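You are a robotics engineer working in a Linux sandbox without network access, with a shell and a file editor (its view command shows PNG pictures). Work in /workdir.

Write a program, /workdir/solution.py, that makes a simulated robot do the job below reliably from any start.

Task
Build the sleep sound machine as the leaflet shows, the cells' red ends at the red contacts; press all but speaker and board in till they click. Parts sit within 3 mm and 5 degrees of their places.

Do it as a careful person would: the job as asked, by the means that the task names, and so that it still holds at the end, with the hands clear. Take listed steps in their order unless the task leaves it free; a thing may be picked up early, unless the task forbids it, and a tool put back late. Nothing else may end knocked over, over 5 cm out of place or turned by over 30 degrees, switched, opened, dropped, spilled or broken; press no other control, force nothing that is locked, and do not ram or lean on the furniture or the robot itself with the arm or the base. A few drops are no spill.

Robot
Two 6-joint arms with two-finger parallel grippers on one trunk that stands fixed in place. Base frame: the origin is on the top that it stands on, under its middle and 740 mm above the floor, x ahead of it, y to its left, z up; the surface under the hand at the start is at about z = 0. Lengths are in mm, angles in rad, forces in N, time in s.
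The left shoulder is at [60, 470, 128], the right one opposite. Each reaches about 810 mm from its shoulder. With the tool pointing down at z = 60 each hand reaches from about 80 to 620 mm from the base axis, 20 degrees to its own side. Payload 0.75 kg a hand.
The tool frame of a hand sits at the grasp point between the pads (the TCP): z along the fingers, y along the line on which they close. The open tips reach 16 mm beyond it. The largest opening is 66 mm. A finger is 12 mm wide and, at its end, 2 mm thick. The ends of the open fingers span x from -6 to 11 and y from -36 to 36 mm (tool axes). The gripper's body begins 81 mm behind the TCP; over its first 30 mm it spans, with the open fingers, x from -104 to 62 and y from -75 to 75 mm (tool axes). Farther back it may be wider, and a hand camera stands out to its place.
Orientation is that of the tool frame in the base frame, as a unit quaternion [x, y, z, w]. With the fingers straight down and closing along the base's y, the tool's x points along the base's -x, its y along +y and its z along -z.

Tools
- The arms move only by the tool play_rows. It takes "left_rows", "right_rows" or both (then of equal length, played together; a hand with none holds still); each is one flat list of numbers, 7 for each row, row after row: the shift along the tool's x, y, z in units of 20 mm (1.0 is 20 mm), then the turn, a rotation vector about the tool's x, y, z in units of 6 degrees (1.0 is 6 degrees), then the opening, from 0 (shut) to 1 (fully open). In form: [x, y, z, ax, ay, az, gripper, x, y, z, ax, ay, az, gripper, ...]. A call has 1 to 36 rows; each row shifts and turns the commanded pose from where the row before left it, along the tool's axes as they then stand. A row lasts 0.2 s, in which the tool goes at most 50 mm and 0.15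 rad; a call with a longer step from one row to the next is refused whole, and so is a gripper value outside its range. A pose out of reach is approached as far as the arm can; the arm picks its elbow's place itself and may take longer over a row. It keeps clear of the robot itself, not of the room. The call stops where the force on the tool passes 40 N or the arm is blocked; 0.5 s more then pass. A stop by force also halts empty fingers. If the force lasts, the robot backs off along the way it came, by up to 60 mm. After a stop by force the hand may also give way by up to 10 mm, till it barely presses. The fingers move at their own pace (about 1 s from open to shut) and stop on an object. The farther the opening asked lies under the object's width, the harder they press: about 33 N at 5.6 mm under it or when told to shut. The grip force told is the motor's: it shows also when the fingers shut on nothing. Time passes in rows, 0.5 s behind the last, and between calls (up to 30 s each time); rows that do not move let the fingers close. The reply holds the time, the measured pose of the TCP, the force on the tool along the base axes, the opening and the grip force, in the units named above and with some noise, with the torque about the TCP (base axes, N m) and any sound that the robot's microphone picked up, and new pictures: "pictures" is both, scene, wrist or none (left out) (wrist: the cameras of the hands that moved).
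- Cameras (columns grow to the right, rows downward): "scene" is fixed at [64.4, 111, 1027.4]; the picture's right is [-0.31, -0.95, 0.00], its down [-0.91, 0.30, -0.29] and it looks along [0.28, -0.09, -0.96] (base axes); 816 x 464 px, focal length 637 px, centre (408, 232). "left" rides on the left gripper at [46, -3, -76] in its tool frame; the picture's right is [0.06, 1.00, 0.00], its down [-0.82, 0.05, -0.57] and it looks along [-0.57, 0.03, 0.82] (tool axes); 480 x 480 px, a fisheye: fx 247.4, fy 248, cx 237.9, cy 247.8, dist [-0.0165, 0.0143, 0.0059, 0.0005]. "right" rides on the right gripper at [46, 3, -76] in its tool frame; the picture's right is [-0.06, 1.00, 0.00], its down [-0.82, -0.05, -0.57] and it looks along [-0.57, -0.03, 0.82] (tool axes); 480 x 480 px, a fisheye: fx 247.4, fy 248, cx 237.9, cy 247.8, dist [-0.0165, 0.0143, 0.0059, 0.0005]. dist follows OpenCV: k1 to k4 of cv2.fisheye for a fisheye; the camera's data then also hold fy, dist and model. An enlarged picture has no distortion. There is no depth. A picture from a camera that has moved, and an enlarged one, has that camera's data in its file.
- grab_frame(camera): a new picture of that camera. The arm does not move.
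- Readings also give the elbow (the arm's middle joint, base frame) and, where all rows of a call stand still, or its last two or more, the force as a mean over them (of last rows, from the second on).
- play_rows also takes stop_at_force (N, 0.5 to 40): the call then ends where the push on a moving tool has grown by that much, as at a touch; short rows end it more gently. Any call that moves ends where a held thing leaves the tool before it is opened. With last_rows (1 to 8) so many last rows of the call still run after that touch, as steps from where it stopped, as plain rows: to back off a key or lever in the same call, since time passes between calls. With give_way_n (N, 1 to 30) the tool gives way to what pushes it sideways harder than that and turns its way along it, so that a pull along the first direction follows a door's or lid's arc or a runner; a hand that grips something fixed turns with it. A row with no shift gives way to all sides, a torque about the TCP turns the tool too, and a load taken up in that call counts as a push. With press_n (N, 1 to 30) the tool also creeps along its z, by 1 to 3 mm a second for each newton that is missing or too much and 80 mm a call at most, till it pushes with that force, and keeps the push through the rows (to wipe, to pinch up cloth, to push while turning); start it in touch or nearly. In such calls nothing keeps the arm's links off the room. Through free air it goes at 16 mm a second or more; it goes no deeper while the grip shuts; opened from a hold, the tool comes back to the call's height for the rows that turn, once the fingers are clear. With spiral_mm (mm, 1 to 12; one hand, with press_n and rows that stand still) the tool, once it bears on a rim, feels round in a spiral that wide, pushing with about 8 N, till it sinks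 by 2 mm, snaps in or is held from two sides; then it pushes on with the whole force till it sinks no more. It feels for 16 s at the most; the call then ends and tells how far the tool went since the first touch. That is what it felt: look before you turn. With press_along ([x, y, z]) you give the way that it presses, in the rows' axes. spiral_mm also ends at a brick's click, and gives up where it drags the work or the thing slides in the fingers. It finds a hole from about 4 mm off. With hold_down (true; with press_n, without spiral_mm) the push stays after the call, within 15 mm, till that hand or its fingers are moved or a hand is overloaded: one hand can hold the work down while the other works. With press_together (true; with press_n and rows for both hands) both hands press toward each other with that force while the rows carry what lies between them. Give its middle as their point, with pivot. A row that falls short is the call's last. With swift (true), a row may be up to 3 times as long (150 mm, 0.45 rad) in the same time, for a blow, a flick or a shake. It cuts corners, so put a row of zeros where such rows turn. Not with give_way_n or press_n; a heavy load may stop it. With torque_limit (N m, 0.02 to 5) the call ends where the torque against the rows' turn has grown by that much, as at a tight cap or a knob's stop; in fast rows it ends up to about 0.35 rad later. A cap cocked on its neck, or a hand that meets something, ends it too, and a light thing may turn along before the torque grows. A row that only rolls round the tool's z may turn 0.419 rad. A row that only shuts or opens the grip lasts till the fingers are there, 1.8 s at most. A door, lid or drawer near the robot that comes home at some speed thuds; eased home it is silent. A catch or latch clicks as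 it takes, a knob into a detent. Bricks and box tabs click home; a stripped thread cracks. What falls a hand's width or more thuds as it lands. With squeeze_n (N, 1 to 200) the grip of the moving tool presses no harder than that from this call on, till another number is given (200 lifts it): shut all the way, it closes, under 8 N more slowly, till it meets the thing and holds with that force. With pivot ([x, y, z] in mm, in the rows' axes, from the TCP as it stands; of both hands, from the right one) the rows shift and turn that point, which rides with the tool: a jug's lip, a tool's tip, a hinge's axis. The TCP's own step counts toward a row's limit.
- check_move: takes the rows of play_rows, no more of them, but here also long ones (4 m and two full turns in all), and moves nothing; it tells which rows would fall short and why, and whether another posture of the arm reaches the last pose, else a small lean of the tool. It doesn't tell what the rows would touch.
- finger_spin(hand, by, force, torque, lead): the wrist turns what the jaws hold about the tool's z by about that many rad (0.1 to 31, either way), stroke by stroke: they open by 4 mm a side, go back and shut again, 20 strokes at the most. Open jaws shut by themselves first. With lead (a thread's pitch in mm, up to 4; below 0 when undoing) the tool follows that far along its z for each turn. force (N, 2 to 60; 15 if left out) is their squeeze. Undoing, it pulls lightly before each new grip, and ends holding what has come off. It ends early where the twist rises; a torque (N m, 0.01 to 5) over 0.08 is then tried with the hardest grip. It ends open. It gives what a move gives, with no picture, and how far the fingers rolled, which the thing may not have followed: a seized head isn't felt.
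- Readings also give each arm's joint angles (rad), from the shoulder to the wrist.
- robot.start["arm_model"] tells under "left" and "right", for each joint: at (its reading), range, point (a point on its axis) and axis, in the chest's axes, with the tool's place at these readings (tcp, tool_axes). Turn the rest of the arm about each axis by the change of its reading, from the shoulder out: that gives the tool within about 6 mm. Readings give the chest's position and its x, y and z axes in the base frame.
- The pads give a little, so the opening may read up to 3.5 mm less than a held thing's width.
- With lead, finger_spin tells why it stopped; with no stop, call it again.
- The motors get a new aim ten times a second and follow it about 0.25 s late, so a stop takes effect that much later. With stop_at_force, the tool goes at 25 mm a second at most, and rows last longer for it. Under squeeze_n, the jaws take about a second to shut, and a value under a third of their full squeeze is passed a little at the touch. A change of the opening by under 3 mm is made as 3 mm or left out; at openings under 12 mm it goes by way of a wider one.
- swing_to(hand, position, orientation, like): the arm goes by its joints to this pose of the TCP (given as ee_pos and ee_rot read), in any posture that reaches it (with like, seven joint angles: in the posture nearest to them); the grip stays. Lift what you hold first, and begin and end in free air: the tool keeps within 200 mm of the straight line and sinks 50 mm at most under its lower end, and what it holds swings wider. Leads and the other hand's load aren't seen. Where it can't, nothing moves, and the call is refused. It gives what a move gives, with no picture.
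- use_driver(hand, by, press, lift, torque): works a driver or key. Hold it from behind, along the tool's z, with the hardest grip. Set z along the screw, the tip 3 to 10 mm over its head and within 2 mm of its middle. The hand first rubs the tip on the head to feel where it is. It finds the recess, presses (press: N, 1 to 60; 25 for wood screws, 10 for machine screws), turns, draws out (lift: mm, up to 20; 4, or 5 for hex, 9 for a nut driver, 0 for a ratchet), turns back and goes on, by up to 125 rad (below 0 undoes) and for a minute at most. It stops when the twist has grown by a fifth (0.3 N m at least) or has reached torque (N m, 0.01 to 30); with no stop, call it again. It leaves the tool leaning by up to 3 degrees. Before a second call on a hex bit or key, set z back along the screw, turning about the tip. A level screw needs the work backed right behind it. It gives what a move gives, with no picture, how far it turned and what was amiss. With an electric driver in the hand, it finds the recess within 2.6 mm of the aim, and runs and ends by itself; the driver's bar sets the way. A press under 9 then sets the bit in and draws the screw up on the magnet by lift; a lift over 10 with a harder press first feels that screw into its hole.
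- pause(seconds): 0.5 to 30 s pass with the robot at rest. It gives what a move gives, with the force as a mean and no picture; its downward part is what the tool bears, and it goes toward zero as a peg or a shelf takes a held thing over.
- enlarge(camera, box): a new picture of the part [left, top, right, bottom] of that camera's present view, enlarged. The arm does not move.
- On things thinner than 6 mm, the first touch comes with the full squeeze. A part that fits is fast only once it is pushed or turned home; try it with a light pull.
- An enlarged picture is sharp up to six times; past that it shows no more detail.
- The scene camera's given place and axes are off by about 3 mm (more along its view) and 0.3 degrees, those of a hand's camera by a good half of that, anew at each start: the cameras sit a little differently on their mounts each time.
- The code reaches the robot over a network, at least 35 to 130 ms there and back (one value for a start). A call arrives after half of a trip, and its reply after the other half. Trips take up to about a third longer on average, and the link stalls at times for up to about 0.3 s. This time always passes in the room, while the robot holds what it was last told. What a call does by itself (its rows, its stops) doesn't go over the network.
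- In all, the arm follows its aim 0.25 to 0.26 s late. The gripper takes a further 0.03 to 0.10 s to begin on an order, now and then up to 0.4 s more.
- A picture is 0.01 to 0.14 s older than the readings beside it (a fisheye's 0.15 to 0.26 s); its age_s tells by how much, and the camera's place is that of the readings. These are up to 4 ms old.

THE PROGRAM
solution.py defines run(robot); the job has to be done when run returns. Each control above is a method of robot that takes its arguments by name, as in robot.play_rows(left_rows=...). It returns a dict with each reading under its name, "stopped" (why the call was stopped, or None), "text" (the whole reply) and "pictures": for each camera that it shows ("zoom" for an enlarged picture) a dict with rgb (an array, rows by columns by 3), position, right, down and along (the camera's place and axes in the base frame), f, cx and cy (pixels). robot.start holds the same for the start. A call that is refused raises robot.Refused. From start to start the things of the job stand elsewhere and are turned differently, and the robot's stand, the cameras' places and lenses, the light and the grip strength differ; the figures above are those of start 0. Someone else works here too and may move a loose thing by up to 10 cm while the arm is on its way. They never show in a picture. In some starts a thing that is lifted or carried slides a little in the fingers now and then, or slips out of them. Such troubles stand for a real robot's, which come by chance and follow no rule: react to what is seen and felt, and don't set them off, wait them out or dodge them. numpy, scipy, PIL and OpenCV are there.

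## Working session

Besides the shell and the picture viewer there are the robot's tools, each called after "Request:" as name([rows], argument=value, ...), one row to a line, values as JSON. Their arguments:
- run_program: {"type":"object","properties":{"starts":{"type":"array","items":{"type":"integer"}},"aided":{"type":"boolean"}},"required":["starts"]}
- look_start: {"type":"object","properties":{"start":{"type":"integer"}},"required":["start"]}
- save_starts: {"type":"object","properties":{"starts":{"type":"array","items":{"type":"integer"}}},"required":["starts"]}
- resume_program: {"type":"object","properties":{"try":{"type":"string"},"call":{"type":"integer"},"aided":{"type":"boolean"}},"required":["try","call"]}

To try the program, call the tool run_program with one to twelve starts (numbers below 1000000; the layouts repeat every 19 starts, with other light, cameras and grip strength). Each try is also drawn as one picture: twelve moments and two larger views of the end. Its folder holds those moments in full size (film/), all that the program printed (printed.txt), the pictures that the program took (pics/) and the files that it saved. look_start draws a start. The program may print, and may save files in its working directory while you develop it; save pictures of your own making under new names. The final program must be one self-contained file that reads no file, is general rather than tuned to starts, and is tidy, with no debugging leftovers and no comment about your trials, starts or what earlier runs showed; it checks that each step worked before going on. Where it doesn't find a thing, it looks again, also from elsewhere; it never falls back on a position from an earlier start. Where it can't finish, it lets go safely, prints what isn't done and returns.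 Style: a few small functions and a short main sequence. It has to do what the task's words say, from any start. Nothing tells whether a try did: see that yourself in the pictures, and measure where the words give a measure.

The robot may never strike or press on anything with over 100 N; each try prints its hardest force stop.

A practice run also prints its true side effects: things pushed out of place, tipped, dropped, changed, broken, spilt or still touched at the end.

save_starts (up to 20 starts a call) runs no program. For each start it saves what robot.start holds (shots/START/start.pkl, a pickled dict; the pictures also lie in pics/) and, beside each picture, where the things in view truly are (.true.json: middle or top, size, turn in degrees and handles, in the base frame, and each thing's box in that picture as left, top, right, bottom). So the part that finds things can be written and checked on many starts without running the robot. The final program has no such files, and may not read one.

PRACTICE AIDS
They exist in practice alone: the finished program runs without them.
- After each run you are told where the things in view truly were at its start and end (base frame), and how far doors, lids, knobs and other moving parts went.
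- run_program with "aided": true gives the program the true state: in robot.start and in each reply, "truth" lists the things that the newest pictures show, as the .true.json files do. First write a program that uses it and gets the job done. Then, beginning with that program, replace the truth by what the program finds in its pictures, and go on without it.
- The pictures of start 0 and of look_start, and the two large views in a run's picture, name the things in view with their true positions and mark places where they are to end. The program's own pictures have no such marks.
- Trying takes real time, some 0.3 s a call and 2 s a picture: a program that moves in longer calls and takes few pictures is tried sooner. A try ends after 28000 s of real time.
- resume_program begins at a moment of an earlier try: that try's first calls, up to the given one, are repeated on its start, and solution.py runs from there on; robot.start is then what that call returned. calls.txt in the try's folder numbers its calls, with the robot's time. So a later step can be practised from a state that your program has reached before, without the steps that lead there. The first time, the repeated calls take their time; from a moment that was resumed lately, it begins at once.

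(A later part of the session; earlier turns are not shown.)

View /tmp/a.png

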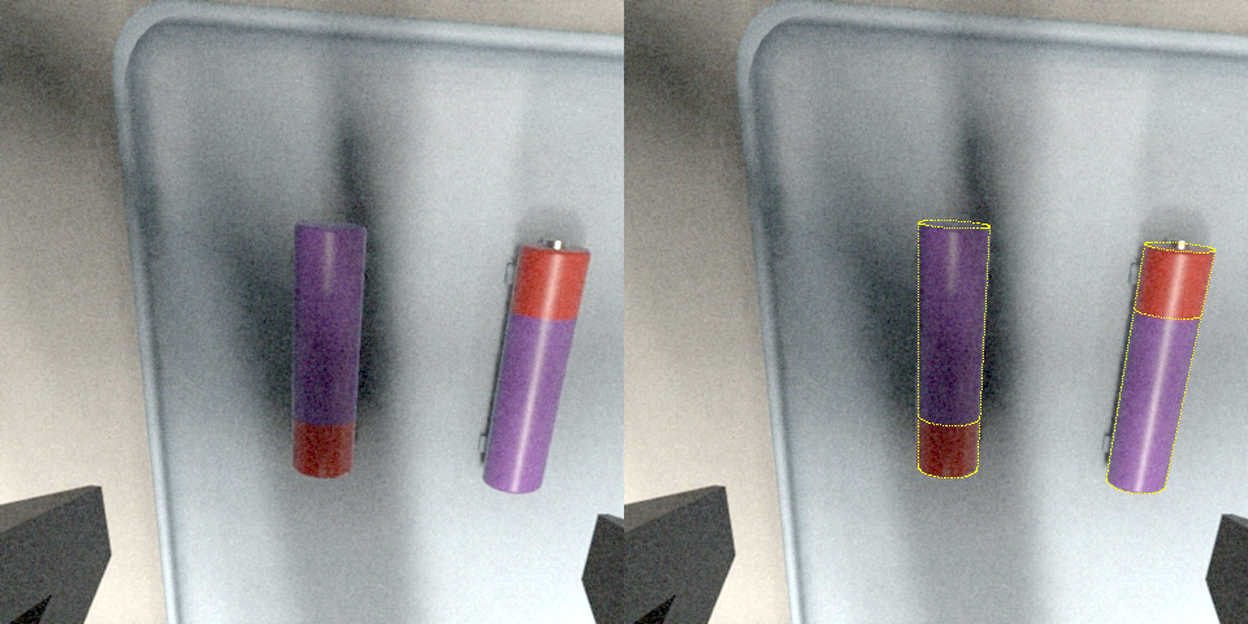

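```bash
cd /workdir; ls; ls src; cat src/a_geometry.py src/b_parts.py
```

```text
__pycache__
ba.py
base.py
core.py
dev.py
find.py
harness.py
job.py
kin.py
lay.py
models.py
mont.py
p.py
pics
refine.py
runs
shots
show.py
sol.py
solution.py
src
start0
t1.py
t2.py
t3.py
t4.py
t5.py
t6.py
t7.py
tb.py
tf.py
tl.py
tl2.py
tv.py
v.py
vis.py
wrap.py
a_geometry.py
b_parts.py
c_vision.py
"""Builds the sleep sound machine with two arms, guided by their hand cameras.

Each arm first learns the errors of its joint readings from several views of the chassis. Every part
is then found by its colour, measured by the edges of its shape, picked, measured again in the
fingers, lowered into its seat and pressed till it clicks. Poses are 4 x 4 matrices, lengths in mm.
"""
from dataclasses import dataclass, field

import cv2
import numpy as np
from scipy import fft
from scipy.optimize import least_squares
from scipy.spatial.transform import Rotation

DEG = np.pi / 180
BOTH = (-1, 1)
SIDES = {'left': 1, 'right': -1}
note = lambda *a, **k: None  # dev


class Trouble(Exception):
    """A step did not work."""


# ---------------------------------------------------------------- poses

def frame(R=np.eye(3), p=(0, 0, 0)):
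    T = np.eye(4)
    T[:3, :3], T[:3, 3] = R, p
    return T


def about(axis, angle):
    """The turn about x, y or z (0, 1, 2)."""
    R, i, j = np.eye(3), (axis + 1) % 3, (axis + 2) % 3
    R[i, i] = R[j, j] = np.cos(angle)
    R[j, i], R[i, j] = np.sin(angle), -np.sin(angle)
    return R


def at(x=0, y=0, z=0, yaw=0):
    return frame(about(2, yaw), (x, y, z))


def inv(T):
    return frame(T[:3, :3].T, -T[:3, :3].T @ T[:3, 3])


def apply(T, points):
    return np.asarray(points, float) @ T[:3, :3].T + T[:3, 3]


def to_vector(T):
    return np.r_[T[:3, 3], Rotation.from_matrix(T[:3, :3]).as_rotvec()]


def to_pose(v):
    return frame(Rotation.from_rotvec(v[3:]).as_matrix(), v[:3])


def blend(A, B, t):
    return A @ to_pose(to_vector(inv(A) @ B) * t)


def yaw_of(T):
    return np.arctan2(T[1, 0], T[0, 0])


def levelled(T):
    return at(*T[:2, 3], yaw=yaw_of(T))


def apart(A, B):
    return np.linalg.norm(A[:2, 3] - B[:2, 3])


def over(v):
    return np.maximum(v, 0)


def spread(sigmas, F=np.eye(4)):
    """The covariance of a pose whose errors are `sigmas` along and about the axes of its frame F."""
    R, p = F[:3, :3], F[:3, 3]
    root = np.block([[R, np.cross(p, R.T).T], [0 * R, R]]) * sigmas
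    return root @ root.T


# ---------------------------------------------------------------- the arms' build

ELBOW_OFFSET, LINK, HAND, TIP = 59.55, 300, 199.65, 16
STIFFNESS = np.array([400, 380, 200, 80, 80, 80]) * 1e3
ROW_UNIT = np.array([20] * 3 + [6 * DEG] * 3)
OPEN = 66


def shoulder(side):
    return np.array([60, 470. * SIDES[side], 128])


def forward(side, q):
    """The tool's pose at these joint angles, and how its position moves with each joint."""
    s, R, p, axes, pivots = SIDES[side], np.eye(3), shoulder(side), [], []
    links = [(0, 0, 0), (ELBOW_OFFSET, 0, LINK), (0, 0, LINK), (0, 0, 0), (0, 0, 0), (0, 0, HAND)]
    for angle, axis, link in zip(q, (2, 1, 1, 2, 1, 2), links):
        sign = -s if axis == 2 else 1
        axes.append(sign * R[:, axis])
        pivots.append(p)
        R = R @ about(axis, sign * angle)
        p = p + R @ link
    return frame(R, p), np.cross(axes, p - pivots)


def wrist(side, T):
    return T[:3, 3] - HAND * T[:3, 2] - shoulder(side)


def joints(side, T):
    s, w, upper = SIDES[side], wrist(side, T), np.hypot(ELBOW_OFFSET, LINK)
    heading, out, far = np.arctan2(w[1], w[0]), np.hypot(w[0], w[1]), np.linalg.norm(w)
    lean = np.arctan2(out, w[2]) - np.arccos(np.clip((upper**2 + far**2 - LINK**2) / (2 * upper * far), -1, 1))
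    fore = np.arctan2(out - upper * np.sin(lean), w[2] - upper * np.cos(lean))
    lift = lean - np.arctan2(ELBOW_OFFSET, LINK)
    M = (about(2, heading) @ about(1, fore)).T @ T[:3, :3]
    return np.array([-s * heading, lift, fore - lift, -s * np.arctan2(M[1, 2], M[0, 2]),
                     np.arccos(np.clip(M[2, 2], -1, 1)), -s * np.arctan2(M[2, 1], -M[2, 0])])


def camera_mount(side):
    s = SIDES[side]
    R = Rotation.align_vectors([[.0603 * s, .9982, 0], [-.5736, .0346 * s, .8184]], [[1, 0, 0], [0, 0, 1]])[0]
    return frame(R.as_matrix(), [46.3, -2.75 * s, -75.6])


def hand_points(opening):
    """Points on the hand's outside in the tool frame: 24 on the fingers' ends, then the rest."""
    ends = [[x, y * (opening / 2 + thick * k), z] for y in BOTH for k in (0, 1)
            for z, thick, xs in ((TIP, 2, (-2.7, 9.3)), (4, 6.5, (-4.5, 12)), (-10, 12, (-6, 15))) for x in xs]
    roots = [[x, y * (opening / 2 + 25), -40] for x in (-14, 22) for y in BOTH]
    body = [[x, y, z] for x in (-104, -60, -20, 20, 62) for y in (-75, -38, 0, 38, 75) for z in (-81, -111)]
    return np.array(ends + roots + body)


def awkwardness(side, T, opening, obstacles=()):
    """How bad a tool pose is: far reach, elbow out, joints near their stops, the hand close to things."""
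    q, reach, P = joints(side, T), np.linalg.norm(wrist(side, T)), apply(T, hand_points(opening))
    elbow = (25 - LINK * np.sin(q[1])) * abs(np.sin(q[0])) + 50 * abs(np.cos(q[0]))
    cost = .15 * over(reach - 560) + 10 * over(reach - 592) + .3 * over(elbow - 70) + 2 * over(elbow - 105)
    cost += 1e3 * over([abs(q[3]) - 2.75, abs(q[5]) - 2.75, q[4] - 2.05, .35 - q[4], q[2] - 2.9]).sum()
    cost += .2 * over(P[:, 0].max() - 460) + 3 * over(110 - np.hypot(P[:, 0], P[:, 1]).min())
    cost += 5 * over(25 - P[24:, 2].min())
    return cost + sum(over(4 - clearance(shape, apply(inv(X), P)).min()) ** 2 for shape, X in obstacles)


# ---------------------------------------------------------------- the parts

PLAIN, DARK, RED, GREEN, PURPLE, CREAM, BLUE, TEAL, ORANGE = range(9)
# How a surface of each colour differs from a plain one in log red, green and blue, where that is sure.
CONTRAST = np.array([[0, 0, 0], [-1, -1, -1], [1.2, -.6, -.6], [-.9, .9, 0], [.2, -.9, .7],
                     [0, 0, 0], [0, 0, 0], [-.9, .45, .45], [1.1, 0, -1.1]])
# Each colour's direction in (log red / green, log blue / green) from the table's grey, and its least strength.
HUES = {RED: (1, 0, .3), GREEN: (-.87, -.5, .07), PURPLE: (.5, .87, .25), CREAM: (.65, -.76, .035),
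        BLUE: (-.74, .67, .24), TEAL: (-1, -.06, .2), ORANGE: (.73, -.68, .25)}
AROUND = np.array([[np.cos(a), np.sin(a)] for a in (np.arange(180) + .5) * 2 * DEG])


def block(x, y, half_x, half_y, bottom, top, colour, corner=0, bevel=0, rounded=False):
    """An upright solid. A shape is an array of these; one without height is a mark or a hole."""
    return [x, y, half_x, half_y, corner, bottom, top, colour, bevel, rounded]


def disc(x, y, radius, bottom, top, colour, bevel=0):
    return block(x, y, radius, radius, bottom, top, colour, radius, bevel)


def outline(solid):
    return solid[:2] + np.sign(AROUND) * (solid[2:4] - solid[4]) + solid[4] * AROUND


def corners(shape, margin=0):
    return np.array([[*p, z] for s in shape for p in (outline(s) + margin * AROUND)[7::15] for z in s[5:7]])


def clearance(shape, points):
    middle = np.c_[shape[:, :2], shape[:, 5:7].mean(1)]
    d = np.abs(points[:, None] - middle) - np.c_[shape[:, 2:4] - shape[:, 4:5], shape[:, 6] - middle[:, 2]]
    return np.maximum(np.linalg.norm(over(d[..., :2]), axis=2) - shape[:, 4], d[..., 2])


def moved(shape, T):
    return shape + np.r_[T[:2, 3], 0, 0, 0, T[2, 3], T[2, 3], 0, 0, 0]


CHASSIS = np.array([
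    block(0, 0, 80, 29, 0, 5.56, DARK, 9), block(0, 0, 76.6, 25.6, 5.56, 9.65, DARK, 5.8, 1.2, True),
    disc(-50, 0, 16, 9.65, 21, DARK), disc(-50, 0, 13.9, 21, 21, DARK),
    *[disc(x, 17 * s, 4, 9.65, 26, DARK) for x in (-12, 68) for s in BOTH],
    *[disc(x, -17, 2, 26, 31.5, DARK) for x in (-12, 68)],
    *[block(x, y * s, 2.8, 1.34, 9.65, 16.7, DARK) for x in (9, 47) for y in (4, 22) for s in BOTH],
    *[block(x, 13 * s, 1.5, 5, 9.65, 22.3, colour) for x, colour in ((.55, DARK), (55.9, RED)) for s in BOTH],
    *[block(38.9, 13 * s, *half, 9.65, 9.65, RED) for half in ((3.95, .96), (.96, 3.95)) for s in BOTH]])
CELL = np.array([disc(0, 0, 6.9, -25, 12.15, PURPLE), disc(0, 0, 6.9, 12.15, 23.95, RED)])
SPEAKER = np.array([disc(0, 0, 22.5, 20.7, 29.7, PLAIN), disc(0, 0, 20.35, 29.7, 29.7, DARK)])
SHAFTS = np.array([disc(-35, 0, 2, 7, 22.6, PLAIN), *[disc(x, -10, 3, 7, 26.4, PLAIN) for x in (-8, 28)]])
BOARD = np.array([
    block(0, 0, 46, 23, 0, 0, GREEN), *[disc(40 * s, -17, 2.4, 0, 0, PLAIN) for s in BOTH], *SHAFTS,
    block(-35, 0, 3.9, 3.9, 0, 7, DARK), *[block(x, -10, 5.9, 5.9, 0, 7, PLAIN) for x in (-8, 28)],
    block(10, 15, 13.4, 4.95, 0, 8, DARK, 3.7), block(-20, 12, 6, 4, 0, 1.5, DARK), disc(32, 8, 3, 0, 8.3, DARK)])
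COVER = np.array([
    block(0, 0, 79.9, 28.9, 0, 37.4, CREAM, 9, 1.84, True), block(38, 15, 14, 5.5, 37.4, 37.4, DARK),
    disc(-50, 0, 22.55, 37.4, 40.8, CREAM), disc(-50, 0, 19.15, 40.8, 40.8, PLAIN),
    disc(-7, 0, 3.5, 37.4, 37.4, DARK), *[disc(x, -10, 4.6, 37.4, 37.4, DARK) for x in (20, 56)]])
GRILLE = np.array([disc(0, 0, 23.5, 5.7, 15, BLUE, 2.3)])
CARTRIDGE = np.array([block(0, 0, 13, 4.5, 8.4, 37, TEAL, 1.8, 1)])
BUTTON = np.array([disc(0, 0, 7, 0, 13, ORANGE, 1)])
KNOB = np.array([disc(0, 0, 10.87, 0, 15.85, DARK, .92)])


@dataclass(eq=False)
class Part:
    name: str
    shape: np.ndarray
    colours: list            # what it is found by
    least_match: float       # below this a sighting is not trusted
    side: str = None         # the hand that fits it
    seat: np.ndarray = None  # its place on the chassis
    grips: list = ()         # each: point, how far the tips pass it, direction of closing, width
    hovers: list = ()        # heights over the seat at which it is lined up
    proud: float = 0         # higher than this over the seat it stands on a rim
    period: int = 360        # degrees after which it looks the same; 0 if it is round
    clicks: bool = True
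    rests_at: float = 0      # its origin over the surface that it lies on
    tilt: float = .004       # how far from level it may lie
    axes: np.ndarray = field(default_factory=frame)  # of its shape
    done: bool = False


def parts_in_order():
    lying = frame(about(1, np.pi / 2))
    return [
        *[Part('cell', CELL, [PURPLE, RED], 1.15, 'left', at(28, y, 16.7), [((0, 0, 0), 3.5, 0, 14)], [17], 8,
               rests_at=7, axes=lying) for y in (13, -13)],
        Part('speaker', SPEAKER, [DARK], 1.6, 'left', at(-50, 0, 9.65), [((0, 0, 26), 5, 0, 45)], [16], 4,
             period=0, clicks=False),
        Part('board', BOARD, [GREEN], 1, 'left', at(28, 0, 27.6), [((-8, -10, 4.5), 2.5, a, 11.8) for a in (0, 90)],
             [12], 3, clicks=False, rests_at=10, tilt=.13),
        Part('cover', COVER, [CREAM], 1, 'right', at(0, 0, 5.56), [((0, 0, 26), 10, 0, 58)], [40, 18], 8),
        Part('grille', GRILLE, [BLUE], .95, 'right', at(-50, 0, 40.7), [((0, 0, 10.5), 3, 0, 47)], [11], 4.5, period=0),
        Part('cartridge', CARTRIDGE, [TEAL], .8, 'right', at(38, 15, 28), [((0, 0, 30), 6, 0, 9), ((0, 0, 30), 6, 90, 26)],
             [20], 5, period=180, rests_at=.5),
        Part('button', BUTTON, [ORANGE], 1, 'right', at(-7, 0, 44), [((0, 0, 9), 4.5, 0, 14)], [11], 4.5, period=0),
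        *[Part('knob', KNOB, [DARK], 1.2, 'right', at(x, -10, 44), [((0, 0, 11), 5, 0, 22)], [15], 7, period=0)
          for x in (20, 56)]]


def machine(parts):
    """The chassis with what has been fitted so far, as one part."""
    done = [p for p in parts if p.done and p.shape is not CELL]
    shape, colour = CHASSIS, DARK
    if any(p.shape is COVER for p in done):
        shafts = moved(SHAFTS, done[1].seat)
        shafts[:, 5] = done[2].seat[2, 3] + COVER[0, 6]
        shape, colour, done = np.vstack([CHASSIS[:1], shafts]), CREAM, done[2:]
    shape = np.vstack([shape] + [moved(p.shape, p.seat) for p in done])
    return Part('chassis', shape, [colour], .9 if done else 1.2, grips=[((0, 0, 6), 3, 0, 58)])
```

```bash
cd /workdir; cat src/c_vision.py
```

```text
# ---------------------------------------------------------------- pictures

class Picture:
    """A pinhole picture with the camera's pose; `hidden` marks what the hand or its load covers."""

    def __init__(self, rgb, focal, centre, pose):
        self.rgb, self.focal, self.centre, self.pose = rgb, focal, np.array(centre) - .5, pose
        self.hidden = np.zeros(rgb.shape[:2], np.uint8)
        smooth = cv2.blur(rgb, (1, 7))
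        self.grain = max(.5, np.median(np.linalg.norm(smooth[:, 2:] - smooth[:, :-2], axis=2)))

    def pixels(self, T, points):
        P = apply(inv(self.pose) @ T, points)
        return self.centre + self.focal * P[..., :2] / np.maximum(P[..., 2:], 1)

    def shows(self, pixels):
        inside = ((pixels > 4) & (pixels < np.array(self.rgb.shape[1::-1]) - 5)).all(-1)
        return inside & (sample(self.hidden, pixels)[..., 0] == 0)

    def fill(self, image, T, points, value):
        hull = cv2.convexHull((np.clip(self.pixels(T, points), -5e3, 5e3) * 16).round().astype(np.int32))
        cv2.fillConvexPoly(image, hull, value, shift=4)

    def paint(self, shape, T):
        """Draws a shape from back to front. Gives the layer in each pixel, and the solids in the layers' order."""
        eye, layers = (inv(T) @ self.pose)[:3, 3], np.zeros_like(self.hidden)
        order = np.lexsort((-np.linalg.norm(shape[:, :2] - eye[:2], axis=1), shape[:, 6] > shape[:, 5],
                            np.round(shape[:, 5] * np.sign(eye[2] - shape[:, 5].mean()))))
        for layer, s in enumerate(shape[order], 1):
            rings = [np.c_[(outline(s) - inset * AROUND)[::4], np.full(45, z)]
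                     for z, inset in ((s[5], 0), (s[6] - s[8], 0), (s[6], s[8]))]
            self.fill(layers, T, np.vstack(rings), layer)
        return layers, order

    def hide(self, shape, T):
        self.hidden |= cv2.dilate(self.paint(shape, T)[0], np.ones((7, 7), np.uint8))

    def from_above(self, centre, half, scale):
        """The square around `centre` as the camera would see it if it looked straight down."""
        steps, eye = (np.arange(int(2 * half * scale)) + .5) / scale - half, self.pose[:3, 3]
        x, y = np.meshgrid(steps, -steps)
        pixels = self.pixels(at(*centre), np.dstack([x, y, 0 * x]))
        smooth = cv2.GaussianBlur(self.rgb, (0, 0), .45 * self.focal / np.linalg.norm(eye - centre) / scale)
        top = Picture(sample(smooth, pixels), scale * (eye - centre)[2], scale * (half + (eye - centre)[:2] * [1, -1]),
                      frame(about(0, np.pi), eye))
        top.hidden[~self.shows(pixels)] = 1
        return top


def sample(image, pixels):
    where = pixels.reshape(len(pixels), -1, 2).astype(np.float32)
    values = cv2.remap(image, where, None, cv2.INTER_LINEAR, borderMode=cv2.BORDER_REPLICATE)
    return values.reshape(pixels.shape[:-1] + (-1,))


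def fisheye_pixels(lens, P):
    off = np.hypot(P[..., :1], P[..., 1:2]) + 1e-9
    angle = np.arctan2(off, P[..., 2:])
    bent = angle * np.polyval([*lens['dist'][::-1], 1], angle**2)
    return np.array([lens['cx'], lens['cy']]) - .5 + bent * P[..., :2] / off * [lens['f'], lens['fy']]


# ---------------------------------------------------------------- measuring by edges

def rim_samples(solid, step):
    """Evenly spaced points on a solid's outline, each with its outward normal."""
    half, radius, rows = solid[2:4] - solid[4], solid[4], []
    on_arc = max(int(np.ceil(radius * np.pi / 2 / step)), 3 * (half.max() < .01))
    for k, corner in enumerate(half * [(1, 1), (-1, 1), (-1, -1), (1, -1)]):
        angles = ((np.arange(on_arc) + .5) / max(on_arc, 1) + k) * np.pi / 2
        rows += [[*corner, np.cos(a), np.sin(a)] for a in angles]
        length, (nx, ny) = 2 * half[k % 2], [(0, 1), (-1, 0), (0, -1), (1, 0)][k]
        count = round(length / step)
        rows += [[*corner + np.array([-ny, nx]) * length * (i + .5) / count, nx, ny] for i in range(count)]
    rows = np.array(rows).reshape(-1, 4)
    return solid[:2] + rows[:, :2] + radius * rows[:, 2:], rows[:, 2:]


def solid_edges(solid, eye, step):
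    """Points on the edges of a solid that face the eye, each followed by the edge's direction."""
    bottom, top, _, bevel, rounded = solid[5:]
    P, normal = rim_samples(solid, step)
    side = ((eye[:2] - P) * normal).sum(1)
    wall, lid, slope = side > 0, eye[2] > top, side + bevel + eye[2] - top > 0
    shows = np.not_equal if rounded else np.logical_or
    rims = [(top, bevel, shows(slope if bevel else wall, lid))]
    rims += [(bottom, 0, wall | (eye[2] < bottom))] * int(top > bottom)
    rims += [(top - bevel, 0, shows(wall, slope))] * int(bevel > 0)
    rows = [np.c_[P - inset * normal, 0 * side + z, -normal[:, 1], normal[:, 0], 0 * side][seen]
            for z, inset, seen in rims]
    ring, count = outline(solid), int((top - bevel - bottom) / step)
    facing = ((ring - eye[:2]) * AROUND).sum(1)
    for p in ring[facing * np.roll(facing, 1) < 0]:
        rows += [[*p, bottom + (top - bevel - bottom) * (i + .5) / count, 0, 0, 1] for i in range(count)]
    return np.vstack(rows)


def visible_edges(picture, shape, T, step):
    """The edge points that the picture should show: on the shape, as pixels, their normals and contrast."""
    edges = [solid_edges(s, (inv(T) @ picture.pose)[:3, 3], step) for s in shape]
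    owner, edges = np.repeat(np.arange(len(shape)), [len(e) for e in edges]), np.vstack(edges)
    pixels = picture.pixels(T, edges[:, :3])
    normals = (picture.pixels(T, edges[:, :3] + .1 * edges[:, 3:]) - pixels)[:, ::-1] * [1, -1]
    normals /= np.linalg.norm(normals, axis=1, keepdims=True) + 1e-9
    layers, order = picture.paint(shape, T)
    beside = [np.clip(pixels + d * normals, 0, len(layers) - 1).round().astype(int) for d in (1.6, -1.6)]
    outer, inner = [layers[p[:, 1], p[:, 0]] for p in beside]
    keep = picture.shows(pixels) & (np.maximum(outer, inner) <= np.argsort(order)[owner] + 1)
    contrast = CONTRAST[np.r_[PLAIN, shape[order, 7]].astype(int)]
    return edges[keep, :3], pixels[keep], normals[keep], (contrast[outer] - contrast[inner])[keep]


def steps_across(picture, pixels, normals, contrast, reach):
    """The six clearest steps in colour along each normal: how far off they lie, and how much they count."""
    offsets, along = np.arange(-reach - 1.5, reach + 1.6, .5), normals[:, ::-1] * [-1, 1]
    grid = (pixels[:, None, None] + offsets[:, None, None] * normals[:, None, None]
            + np.arange(-3, 3.1, 1.5)[:, None] * along[:, None, None])
    profile = sample(picture.rgb, grid).mean(2)
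    jump = np.linalg.norm(profile[:, 4:] - profile[:, :-4], axis=2)
    before, here, after = jump[:, :-2], jump[:, 1:-1], jump[:, 2:]
    change, sure = np.log((profile[:, 5:-1] + 8) / (profile[:, 1:-5] + 8)), np.linalg.norm(contrast, axis=1)[:, None]
    agrees = (change * contrast[:, None]).sum(2) / (np.linalg.norm(change, axis=2) * sure + 1e-9)
    size = here * np.where(sure > 0, np.clip(2.5 * agrees, 0, 1), 1) / picture.grain
    weight = ((here >= after) & (here > before)) * size**2 / (size**2 + 16) * (1 + np.minimum(size / 60, .5))
    where = offsets[3:-3] + .25 * np.clip((before - after) / np.minimum(before - 2 * here + after, -1e-9), -1, 1)
    best = np.argsort(-weight, axis=1)[:, :6]
    return np.take_along_axis(where, best, 1), np.take_along_axis(weight, best, 1)


def best_change(J, where, weight, prior, so_far, guesses, widths):
    """Improves many guessed changes of pose at once, and keeps the one that puts most edges on steps."""
    cell, rows = max(np.abs(where).max() + 3, 6) / 60, np.arange(len(J))
    JJ = (J[:, :, None] * J[:, None]).reshape(len(J), -1)
    for width in widths:
        pull = weight[:, None] * np.exp(-.5 * ((np.arange(-60, 61)[:, None] * cell - where[:, None]) / width) ** 2)
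        strength, nearest = pull.max(2) / (2 * width**2), np.take_along_axis(where, pull.argmax(2), 1)
        for _ in range(3):
            k = np.clip(np.round(guesses @ J.T / cell).astype(int) + 60, 0, 120)
            W = strength[rows, k]
            goal = (W * nearest[rows, k]) @ J - prior @ so_far
            guesses = np.linalg.solve((W @ JJ).reshape(-1, 6, 6) + prior, goal[..., None])[..., 0]
        hits = (weight * np.exp(-.5 * (((guesses @ J.T)[..., None] - where) / width) ** 2)).max(2)
        ranks = np.argsort((((guesses + so_far) @ prior) * (guesses + so_far)).sum(1) - hits.sum(1))
        guesses = guesses[ranks[:max(1, len(ranks) // 2)]]
    return guesses[0], hits[ranks[0]].mean(), (W[ranks[0]] @ JJ).reshape(6, 6)


def fit(picture, shape, start, doubt):
    """Lays a shape's edges on the picture's, near `start`. Gives the pose, the match and its precision."""
    T, step = start, max(.5, np.ptp(corners(shape), axis=0).max() / 90)
    guesses = np.random.default_rng(0).multivariate_normal(np.zeros(6), doubt, 160) * (np.arange(160) > 0)[:, None]
    for widths in (None, (1.5, .8), (.8, .6)):
        points, pixels, normals, contrast = visible_edges(picture, shape, T, step)
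        if len(points) < 25:
            return start, 0, np.zeros((6, 6))
        J = np.transpose([((picture.pixels(T @ to_pose(e), points) - pixels) * normals).sum(1) / 1e-4
                          for e in np.eye(6) * 1e-4])
        reach = 4 if widths else int(np.clip(2.5 * np.percentile((guesses @ J.T).std(0), 80), 5, 30))
        change, match, precision = best_change(
            J, *steps_across(picture, pixels, normals, contrast, reach), np.linalg.inv(doubt),
            to_vector(inv(start) @ T), guesses, widths or (reach / 5 + 1, reach / 12 + 1, 1.2, .8))
        T, guesses = T @ to_pose(change), np.zeros((1, 6))
    return T, match, precision


def measure(picture, part, pose, sigmas, about_frame=np.eye(4), along_sight=0):
    """A part's pose and how well it matches, given a guess and how far that may be off."""
    start = pose @ part.axes
    sight = (inv(start) @ picture.pose)[:3, 3]
    sight = np.r_[sight / np.linalg.norm(sight) * along_sight, 0, 0, 0]
    T, match, _ = fit(picture, part.shape, start, spread(sigmas, inv(part.axes) @ about_frame) + np.outer(sight, sight))
    note('fit', picture, part.name, part.shape, start, T, match)  # dev
    return T @ inv(part.axes), match


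# ---------------------------------------------------------------- finding by colour

def chroma(rgb):
    return np.log((rgb[..., ::2] + 4) / (rgb[..., 1:2] + 4))


def chroma_around(picture, part, pose):
    low, high = [f(apply(part.axes, corners(part.shape)), 0) for f in (np.min, np.max)]
    ring = outline(np.array(block(0, 0, *(high - low)[:2] / 2 + 6, 0, 0, PLAIN, 6)))
    pixels = picture.pixels(pose, np.c_[ring, np.full(len(ring), -part.rests_at)])
    shown = picture.shows(pixels)
    return np.median(chroma(sample(picture.rgb, pixels))[shown if shown.any() else ~shown], 0)


def likeness(rgb, grey, colour, size):
    """How much each pixel looks like a colour; dark is what is darker than its surroundings."""
    if colour == DARK:
        light = np.log(rgb.mean(2) + 4)
        return np.minimum((cv2.morphologyEx(light, cv2.MORPH_CLOSE, np.ones((int(size) | 1,) * 2)) - light) / .7, 2)
    (a, b, least), hue = HUES[colour], chroma(rgb) - grey
    along, across = hue @ [a, b], np.abs(hue @ [-b, a])
    return np.clip(1.5 * np.minimum(along / least, 2 - across / (.3 * np.abs(along) + .03)) - 1, 0, 1)


def colour_matches(picture, grey, part, centre, half, yaws, allowed):
    """Up to three level poses within `half` of `centre` at which the part's coloured outline fits."""
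    extent = apply(part.axes, corners(part.shape))
    width, length = np.sort(np.ptp(extent, axis=0)[:2])
    scale, band = min(1.2, 24 / width), cv2.getStructuringElement(cv2.MORPH_ELLIPSE, (9, 9))
    top = picture.from_above(centre + [0, 0, (extent[:, 2].min() + extent[:, 2].max()) / 2], half + length / 2, scale)
    size, shown = (fft.next_fast_len(len(top.rgb) + int(length * scale)),) * 2, 1. - top.hidden
    maps = [fft.rfft2(likeness(top.rgb, grey, colour, 2 * width * scale) * shown, size) for colour in part.colours]
    shown, steps = fft.rfft2(shown, size), fft.fftfreq(size[0], scale / size[0])
    shifts = np.dstack(np.meshgrid(steps, -steps, 0.))

    def mean_under(mask, spectrum):
        kernel = np.conj(fft.rfft2(mask.astype(np.float32), size))
        return fft.irfft2(spectrum * kernel, size) / np.maximum(fft.irfft2(shown * kernel, size), .6 * mask.sum() + 1)

    def scores(T, within):
        layers, order = top.paint(part.shape, T @ part.axes)
        masks = [(np.r_[PLAIN, part.shape[order, 7]][layers] == colour).astype(np.uint8) for colour in part.colours]
        contrast = [mean_under(m - cv2.erode(m, band), f) - mean_under(cv2.dilate(m, band) - m, f)
                    for m, f in zip(masks, maps)]
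        return np.mean(contrast, 0) * (np.abs(shifts).max(2) <= within)

    found, rough = [], np.max([scores(at(*centre, yaw), half) for yaw in yaws], 0)
    while len(found) < 3 and rough.max() > .25:
        shift = shifts[np.unravel_index(rough.argmax(), size)]
        rough[np.linalg.norm(shifts - shift, axis=2) < .7 * length] = 0
        if allowed(centre + shift):
            fine = np.array([scores(at(*centre + shift, yaw), 12) for yaw in yaws])
            k, row, column = np.unravel_index(fine.argmax(), fine.shape)
            found.append((fine.max(), at(*centre + shift + shifts[row, column], yaws[k])))
    return found


def locate(picture, grey, part, centre, half, allowed=lambda p: True, tilt=0):
    """The places near `centre` where the picture shows such a part lying, best first."""
    tilt, on_tray, found = max(tilt, part.tilt), 4 * (part.side is not None), []
    yaws = np.arange(0, part.period or 1, 10) * DEG
    centre = np.r_[centre[:2], on_tray + part.rests_at]
    for colour_match, pose in colour_matches(picture, grey, part, centre, half, yaws, allowed):
        if on_tray and (chroma_around(picture, part, pose) - grey) @ HUES[BLUE][:2] < .07:
            sight = pose[:3, 3] - picture.pose[:3, 3]
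            pose = at(*sight * on_tray / -sight[2]) @ pose
        sigmas, depth, tries = np.array([2, 2, .3, tilt, tilt, .07 if part.period else 1e-3]), 100 * tilt, []
        for flip in (0, np.pi)[:1 + (part.period == 360 and len(part.colours) == 1)]:
            first, _ = measure(picture, part, pose @ at(yaw=flip), sigmas, along_sight=depth)
            tries.append(measure(picture, part, first, sigmas / 3, along_sight=depth / 3))
        pose, edge_match = max(tries, key=lambda t: t[1])
        note('match', part.name, colour_match, edge_match, pose)  # dev
        if colour_match + edge_match > part.least_match:
            found.append((colour_match + edge_match, pose))
    return [pose for _, pose in sorted(found, key=lambda f: -f[0])]
```

```bash
cd /workdir; cat core.py
```

```text
from models import *
from scipy.optimize import least_squares
np.set_printoptions(suppress=True,precision=2,linewidth=200)
DEG=np.pi/180
def vec(T): return np.r_[T[:3,3],rvec(T[:3,:3])]
def at(x=0,y=0,z=0): return frame(p=(x,y,z))
def flat(x,y,yaw,z=0): return frame(Rz(yaw),(x,y,z))
def yaw_of(T): return np.arctan2(T[1,0],T[0,0])
def show(T): return vec(T)*[1,1,1,57.3,57.3,57.3]
def over(v): return np.maximum(v,0)
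def mount(h):
    s=SIDE[h];r=np.array([.0603*s,.9982,0]);a=np.array([-.5736,.0346*s,.8184]);r/=np.linalg.norm(r);a-=r*(a@r);a/=np.linalg.norm(a)
    return frame(np.c_[r,np.cross(a,r),a],[46.3,-2.75*s,-75.6])
def trace(*a,**k): pass
def corners(S,m=0):
    return np.array([[*(p+m*n),z] for s in S for p,n in zip(rim(s)[7::15],AROUND[7::15]) for z in s[5:7]])
def hand_points(g):
    fingers=[[x,y*(g/2+t*k),z] for z,t,xs in((16,2,(-2.7,9.3)),(4,6.5,(-4.5,12)),(-10,12,(-6,15))) for x in xs for y in PM for k in(0,1)]
    return np.array(fingers+[[x,y*(g/2+25),-40] for x in(-14,22) for y in PM]+[[x,y,z] for x in(-104,-60,-20,20,62) for y in(-75,-38,0,38,75) for z in(-81,-111)])
def spread(F,sigmas):
    R,p=F[:3,:3],F[:3,3];Ad=np.block([[R,np.cross(p,R.T).T],[0*R,R]])*sigmas
    return Ad@Ad.T
UNIT=np.array([20]*3+[6*DEG]*3)
STIFFNESS=np.array([400,380,200,80,80,80])*1e3
class Arm:
    def __init__(s,robot,h):
        s.robot,s.h,s.r=robot,h,robot.start;s.cmd=tcp(s.r,h);s.g=66.;s.cal=np.zeros(12);s.lens=s.r['pictures'][h];s.clicks=0;s.shoulder=np.array([60,470*SIDE[h],128])
    def true(s,T,cal=None): return fk(s.h,ik(s.h,T)+(s.cal if cal is None else cal)[:6])
    def read(s,T): return fk(s.h,ik(s.h,T)-s.cal[:6])
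    def mount(s,cal=None): return mount(s.h)@delta((s.cal if cal is None else cal)[6:12])
    def pose(s): return s.true(tcp(s.r,s.h))
    def aim(s): return s.true(s.cmd)
    def width(s): return s.r[s.h+'_gripper_width']
    def force(s): return np.array(s.r[s.h+'_ft_force'])
    def play(s,path,**k):
        for i in range(0,len(path),36):
            rows=[]
            for T in map(s.read,path[i:i+36]):
                row=(vec(inv(s.cmd)@T)/UNIT).round(2);rows+=[*row,s.g/66];s.cmd=s.cmd@delta(row*UNIT)
            s.r=s.robot.play_rows(**{s.h+'_rows':[float(x) for x in rows]},**k);s.clicks+='snap' in s.r['text'] or 'click' in s.r['text']
            if s.r['stopped'] or 'out of reach' in s.r['text']:
                print('STOP',s.r['stopped']);s.cmd=tcp(s.r,s.h);return False
        return True
    def grip(s,g,**k): s.g=min(g,66);return s.play([s.aim()],**k)
    def line(s,T,step=10,start=None):
        A=s.aim() if start is None else start;v=rvec(A[:3,:3].T@T[:3,:3]);d=T[:3,3]-A[:3,3];n=int(max(np.linalg.norm(d)/step,np.linalg.norm(v)/.1))+1
        return [frame(A[:3,:3]@rot(v*t),A[:3,3]+d*t) for t in np.arange(1,n+1)/n]
    def move(s,T,step=10): return s.play(s.line(T,step)+[T])
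    def sweep(s,A,B):
        qa,qb=ik(s.h,A),ik(s.h,B);pa,pb=[np.array([np.hypot(*T[:2,3]),np.arctan2(T[1,3],T[0,3]),T[2,3]]) for T in(A,B)];path=[A]
        for t in np.linspace(0,1,201)[1:]:
            r,a,z=pa+(pb-pa)*t;T=s.within(frame(fk(s.h,qa+(qb-qa)*t)[:3,:3],(r*np.cos(a),r*np.sin(a),z)));d=vec(inv(path[-1])@T)
            if t==1 or np.linalg.norm(d[:3])>30 or np.linalg.norm(d[3:])>.11: path.append(T)
        return path[1:]
    def within(s,T):
        w=T[:3,3]-199.65*T[:3,2]-s.shoulder;k=min(1,np.sqrt(596**2-w[2]**2)/np.hypot(*w[:2]))
        return at(*w[:2]*(k-1))@T
    def travel(s,T,height=105):
        A=s.aim();A1,T1=[s.within(at(z=max(0,height-X[2,3]))@X) for X in(A,T)]
        return s.play(s.line(A1,15)+s.sweep(A1,T1)+s.line(T,12,T1)+[T])
    def descend(s,T,up,back):
        U=at(*up*back)@T;return s.play(s.line(U,8)+[U]+s.line(T,2,U))
    def settle(s,T,up,tol=.4,tries=4,fix=np.zeros(3)):
        for i in range(tries):
            s.descend(at(*fix)@T,up,12);e=T[:3,3]-s.pose()[:3,3];fix=fix+e*(.7 if i else 1)
            trace('settle',e=e)
            if np.hypot(*e[:2])<tol and abs(e[2])<1.5: break
        return fix
    def push(s,F):
        q=ik(s.h,s.pose());T,ax,pt=fk(s.h,q,full=True)
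        return s.play(s.line(fk(s.h,q+np.cross(ax,T[:3,3]-pt)@[0,0,-F]/STIFFNESS),3))
    def zoom(s,P):
        C=s.pose()@s.mount();p=app(inv(C),P);n=p[:,:2]/np.maximum(p[:,2:],1);lo,hi=np.clip(n.min(0),-1.3,1.1),np.clip(n.max(0),-1.1,1.3);m,w=(lo+hi)/2,max(.16,(hi-lo).max()/2)
        u=pix(s.lens,np.array([[[m[0]+x*w,m[1]+y*w,1] for x in PM] for y in PM]));box=np.clip([u[:,0,0].max(),u[0,:,1].max(),u[:,1,0].min(),u[1,:,1].min()],0,480)
        return s.robot.enlarge(camera=s.h,box=[int(v) for v in box])['pictures']['zoom'],C
    def hidden(s,c,things=()):
        im=np.zeros(c['rgb'].shape[:2],np.uint8);g=s.width()/2;M=inv(s.mount())
        for y in PM:
            P=np.array([[9.5,g-.3,16.5],[-3,g-.3,16.5],[9.5,g+3,16.5],[-14,g-.3,-50],[22,g-.3,-40],[22,g+30,-40],[-14,g+30,-40]])*[1,y,1]
            cv2.fillConvexPoly(im,cv2.convexHull(np.clip(pix(c,app(M,P)),-5e3,5e3).astype(np.int32)),1)
        for S,T in things: im|=cv2.dilate(paint(c,S,M@T)[0],np.ones((7,7),np.uint8))
        return im
    def look(s,S,T,prior,margin=6,search=0,yaws=(0,),name='',hide=()):
        c,C=s.zoom(app(T,corners(S,margin)));occ=s.hidden(c,[(S2,inv(s.pose())@T2) for S2,T2 in hide]);X=X0=inv(C)@T;step=max(.5,np.ptp(corners(S),axis=0).max()/90)
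        if search: X=shift(c,S,X,min(search*c['f']/X[2,3],120),step*1.5,occ,yaws);X=slide(X0,X,C)
        X,f=fit(c,S,X,prior,step,occ);f.update(X=X,read=tcp(s.r,s.h),c=c,occ=occ)
        trace('look',arm=s,name=name,c=c,S=S,X=X,X0=X0,occ=occ,f=f,prior=prior,C=C)
        return C@X,f
    def viewpoint(s,p,dist,spin,side=0,lean=0,obstacles=()):
        d=p-s.shoulder;poses=[]
        for a in range(-30,60,5):
            R=Rz(np.arctan2(d[1],d[0]))@Ry(np.pi-a*DEG)@Rx(side*DEG)@Rz(spin*DEG);T=frame(R,p-R@(mount(s.h)[:3,3]+dist*np.array([-.15,0,.99])))
            poses.append((s.cost(T,66,obstacles)+abs(a-lean)*.2+over(70-T[2,3]),a,T))
        return min(poses)[2]
    def cost(s,T,g,obstacles=()):
        q=ik(s.h,T);reach=np.linalg.norm(T[:3,3]-199.65*T[:3,2]-s.shoulder);P=app(T,hand_points(g))
        elbow=-300*np.sin(q[1])*abs(np.sin(q[0]))+50*abs(np.cos(q[0]))+25*abs(np.sin(q[0]))
        c=.15*over(reach-560)+10*over(reach-592)+.3*over(elbow-70)+2*over(elbow-105)+1e3*(over(np.abs(q[[3,5]])-2.75).sum()+over(q[4]-2.05)+over(.35-q[4])+over(q[2]-2.9))
        c+=.2*over(P[:,0].max()-460)+3*over(110-np.hypot(P[:,0],P[:,1]).min())+5*over(25-P[24:,2].min())
        for S,X in obstacles:
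            d=np.abs(app(inv(X),P)[:,None]-np.c_[S[:,:2],(S[:,5]+S[:,6])/2])-np.c_[S[:,2:4]-S[:,4:5],(S[:,6]-S[:,5])/2]
            gap=np.maximum(np.linalg.norm(over(d[...,:2]),axis=2)-S[:,4],d[...,2]).min();c+=over(4-gap)**2
        return c
def slide(X0,X,C):
    """the pose that X0 takes when moved level to lie along X's line of sight"""
    W0,W=C@X0,C@X;d=W[:3,3]-C[:3,3];v=rvec(W[:3,:3]@W0[:3,:3].T);v=rvec(W0[:3,:3].T@rot(np.cross(d/np.linalg.norm(d),(W0[:3,3]-C[:3,3])/np.linalg.norm(W0[:3,3]-C[:3,3])))@W[:3,:3])
    return inv(C)@frame(W0[:3,:3]@Rz(v[2]),C[:3,3]+d*(W0[2,3]-C[2,3])/d[2])
CAL_PRIOR=np.array([1e-5,.005,.005,.05,.05,.07,1.5,1.5,3,.003,.003,.003])
def calibrate(arm,T):
    s=SIDE[arm.h];seen=[];x=np.r_[arm.cal,T[:2,3],yaw_of(T)];floor=np.diag(np.square([.2,.2,.2,.002,.002,.001]))
    def expected(x,f): return inv(arm.true(f['read'],x)@arm.mount(x))@flat(*x[12:])
    def solve(x):
        W=[np.linalg.inv(np.linalg.cholesky(np.linalg.inv(f['H']+np.eye(6)*1e-3)*4+floor)) for f in seen]
        return least_squares(lambda x:np.concatenate([w@vec(inv(expected(x,f))@f['X']) for f,w in zip(seen,W)]+[x[:12]/CAL_PRIOR]),x,x_scale=np.r_[CAL_PRIOR,1,1,.01],loss='soft_l1')
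    for k,(dist,spin,side,lean) in enumerate([(210,60,0,15),(180,130,-20,10),(170,70,20,35),(160,0,-25,10),(170,-70,-10,40),(160,-130,15,0),(150,-20,20,10),(160,110,10,-10)]):
        arm.travel(arm.viewpoint(T[:3,3]+[0,0,12],dist,-spin*s,side*s,lean),80)
        u=1 if k<2 else .6 if k<3 else .3
        W,f=arm.look(CHASSIS,T,np.array([4,4,6,.05,.05,.05])*u,margin=25*u,search=25*u,yaws=np.arange(-6,7,3)*u,name='cal');seen.append(f)
        sol=solve(x);x=sol.x;arm.cal=x[:12];T=flat(*x[12:])
    for k in(1,.5):
        print('cal',x[1:6]/DEG,x[6:9],x[9:12]/DEG,x[12:14],'%.1f'%(x[14]/DEG),'rms',np.sqrt((sol.fun[:-12].reshape(-1,6)**2).mean(1)))
        for f in seen: f['X'],g=fit(f['c'],CHASSIS,expected(x,f),np.array([1,1,1,.01,.01,.01])*k,1.5,f['occ'],40);f.update(g)
        sol=solve(x);x=sol.x;arm.cal=x[:12]
    print('cal',x[1:6]/DEG,x[6:9],x[9:12]/DEG,x[12:14],'%.1f'%(x[14]/DEG),'rms',np.sqrt((sol.fun[:-12].reshape(-1,6)**2).mean(1)))
    return flat(*x[12:])
def park(arm): arm.travel(frame(down(0),[340,430*SIDE[arm.h],200]))
```

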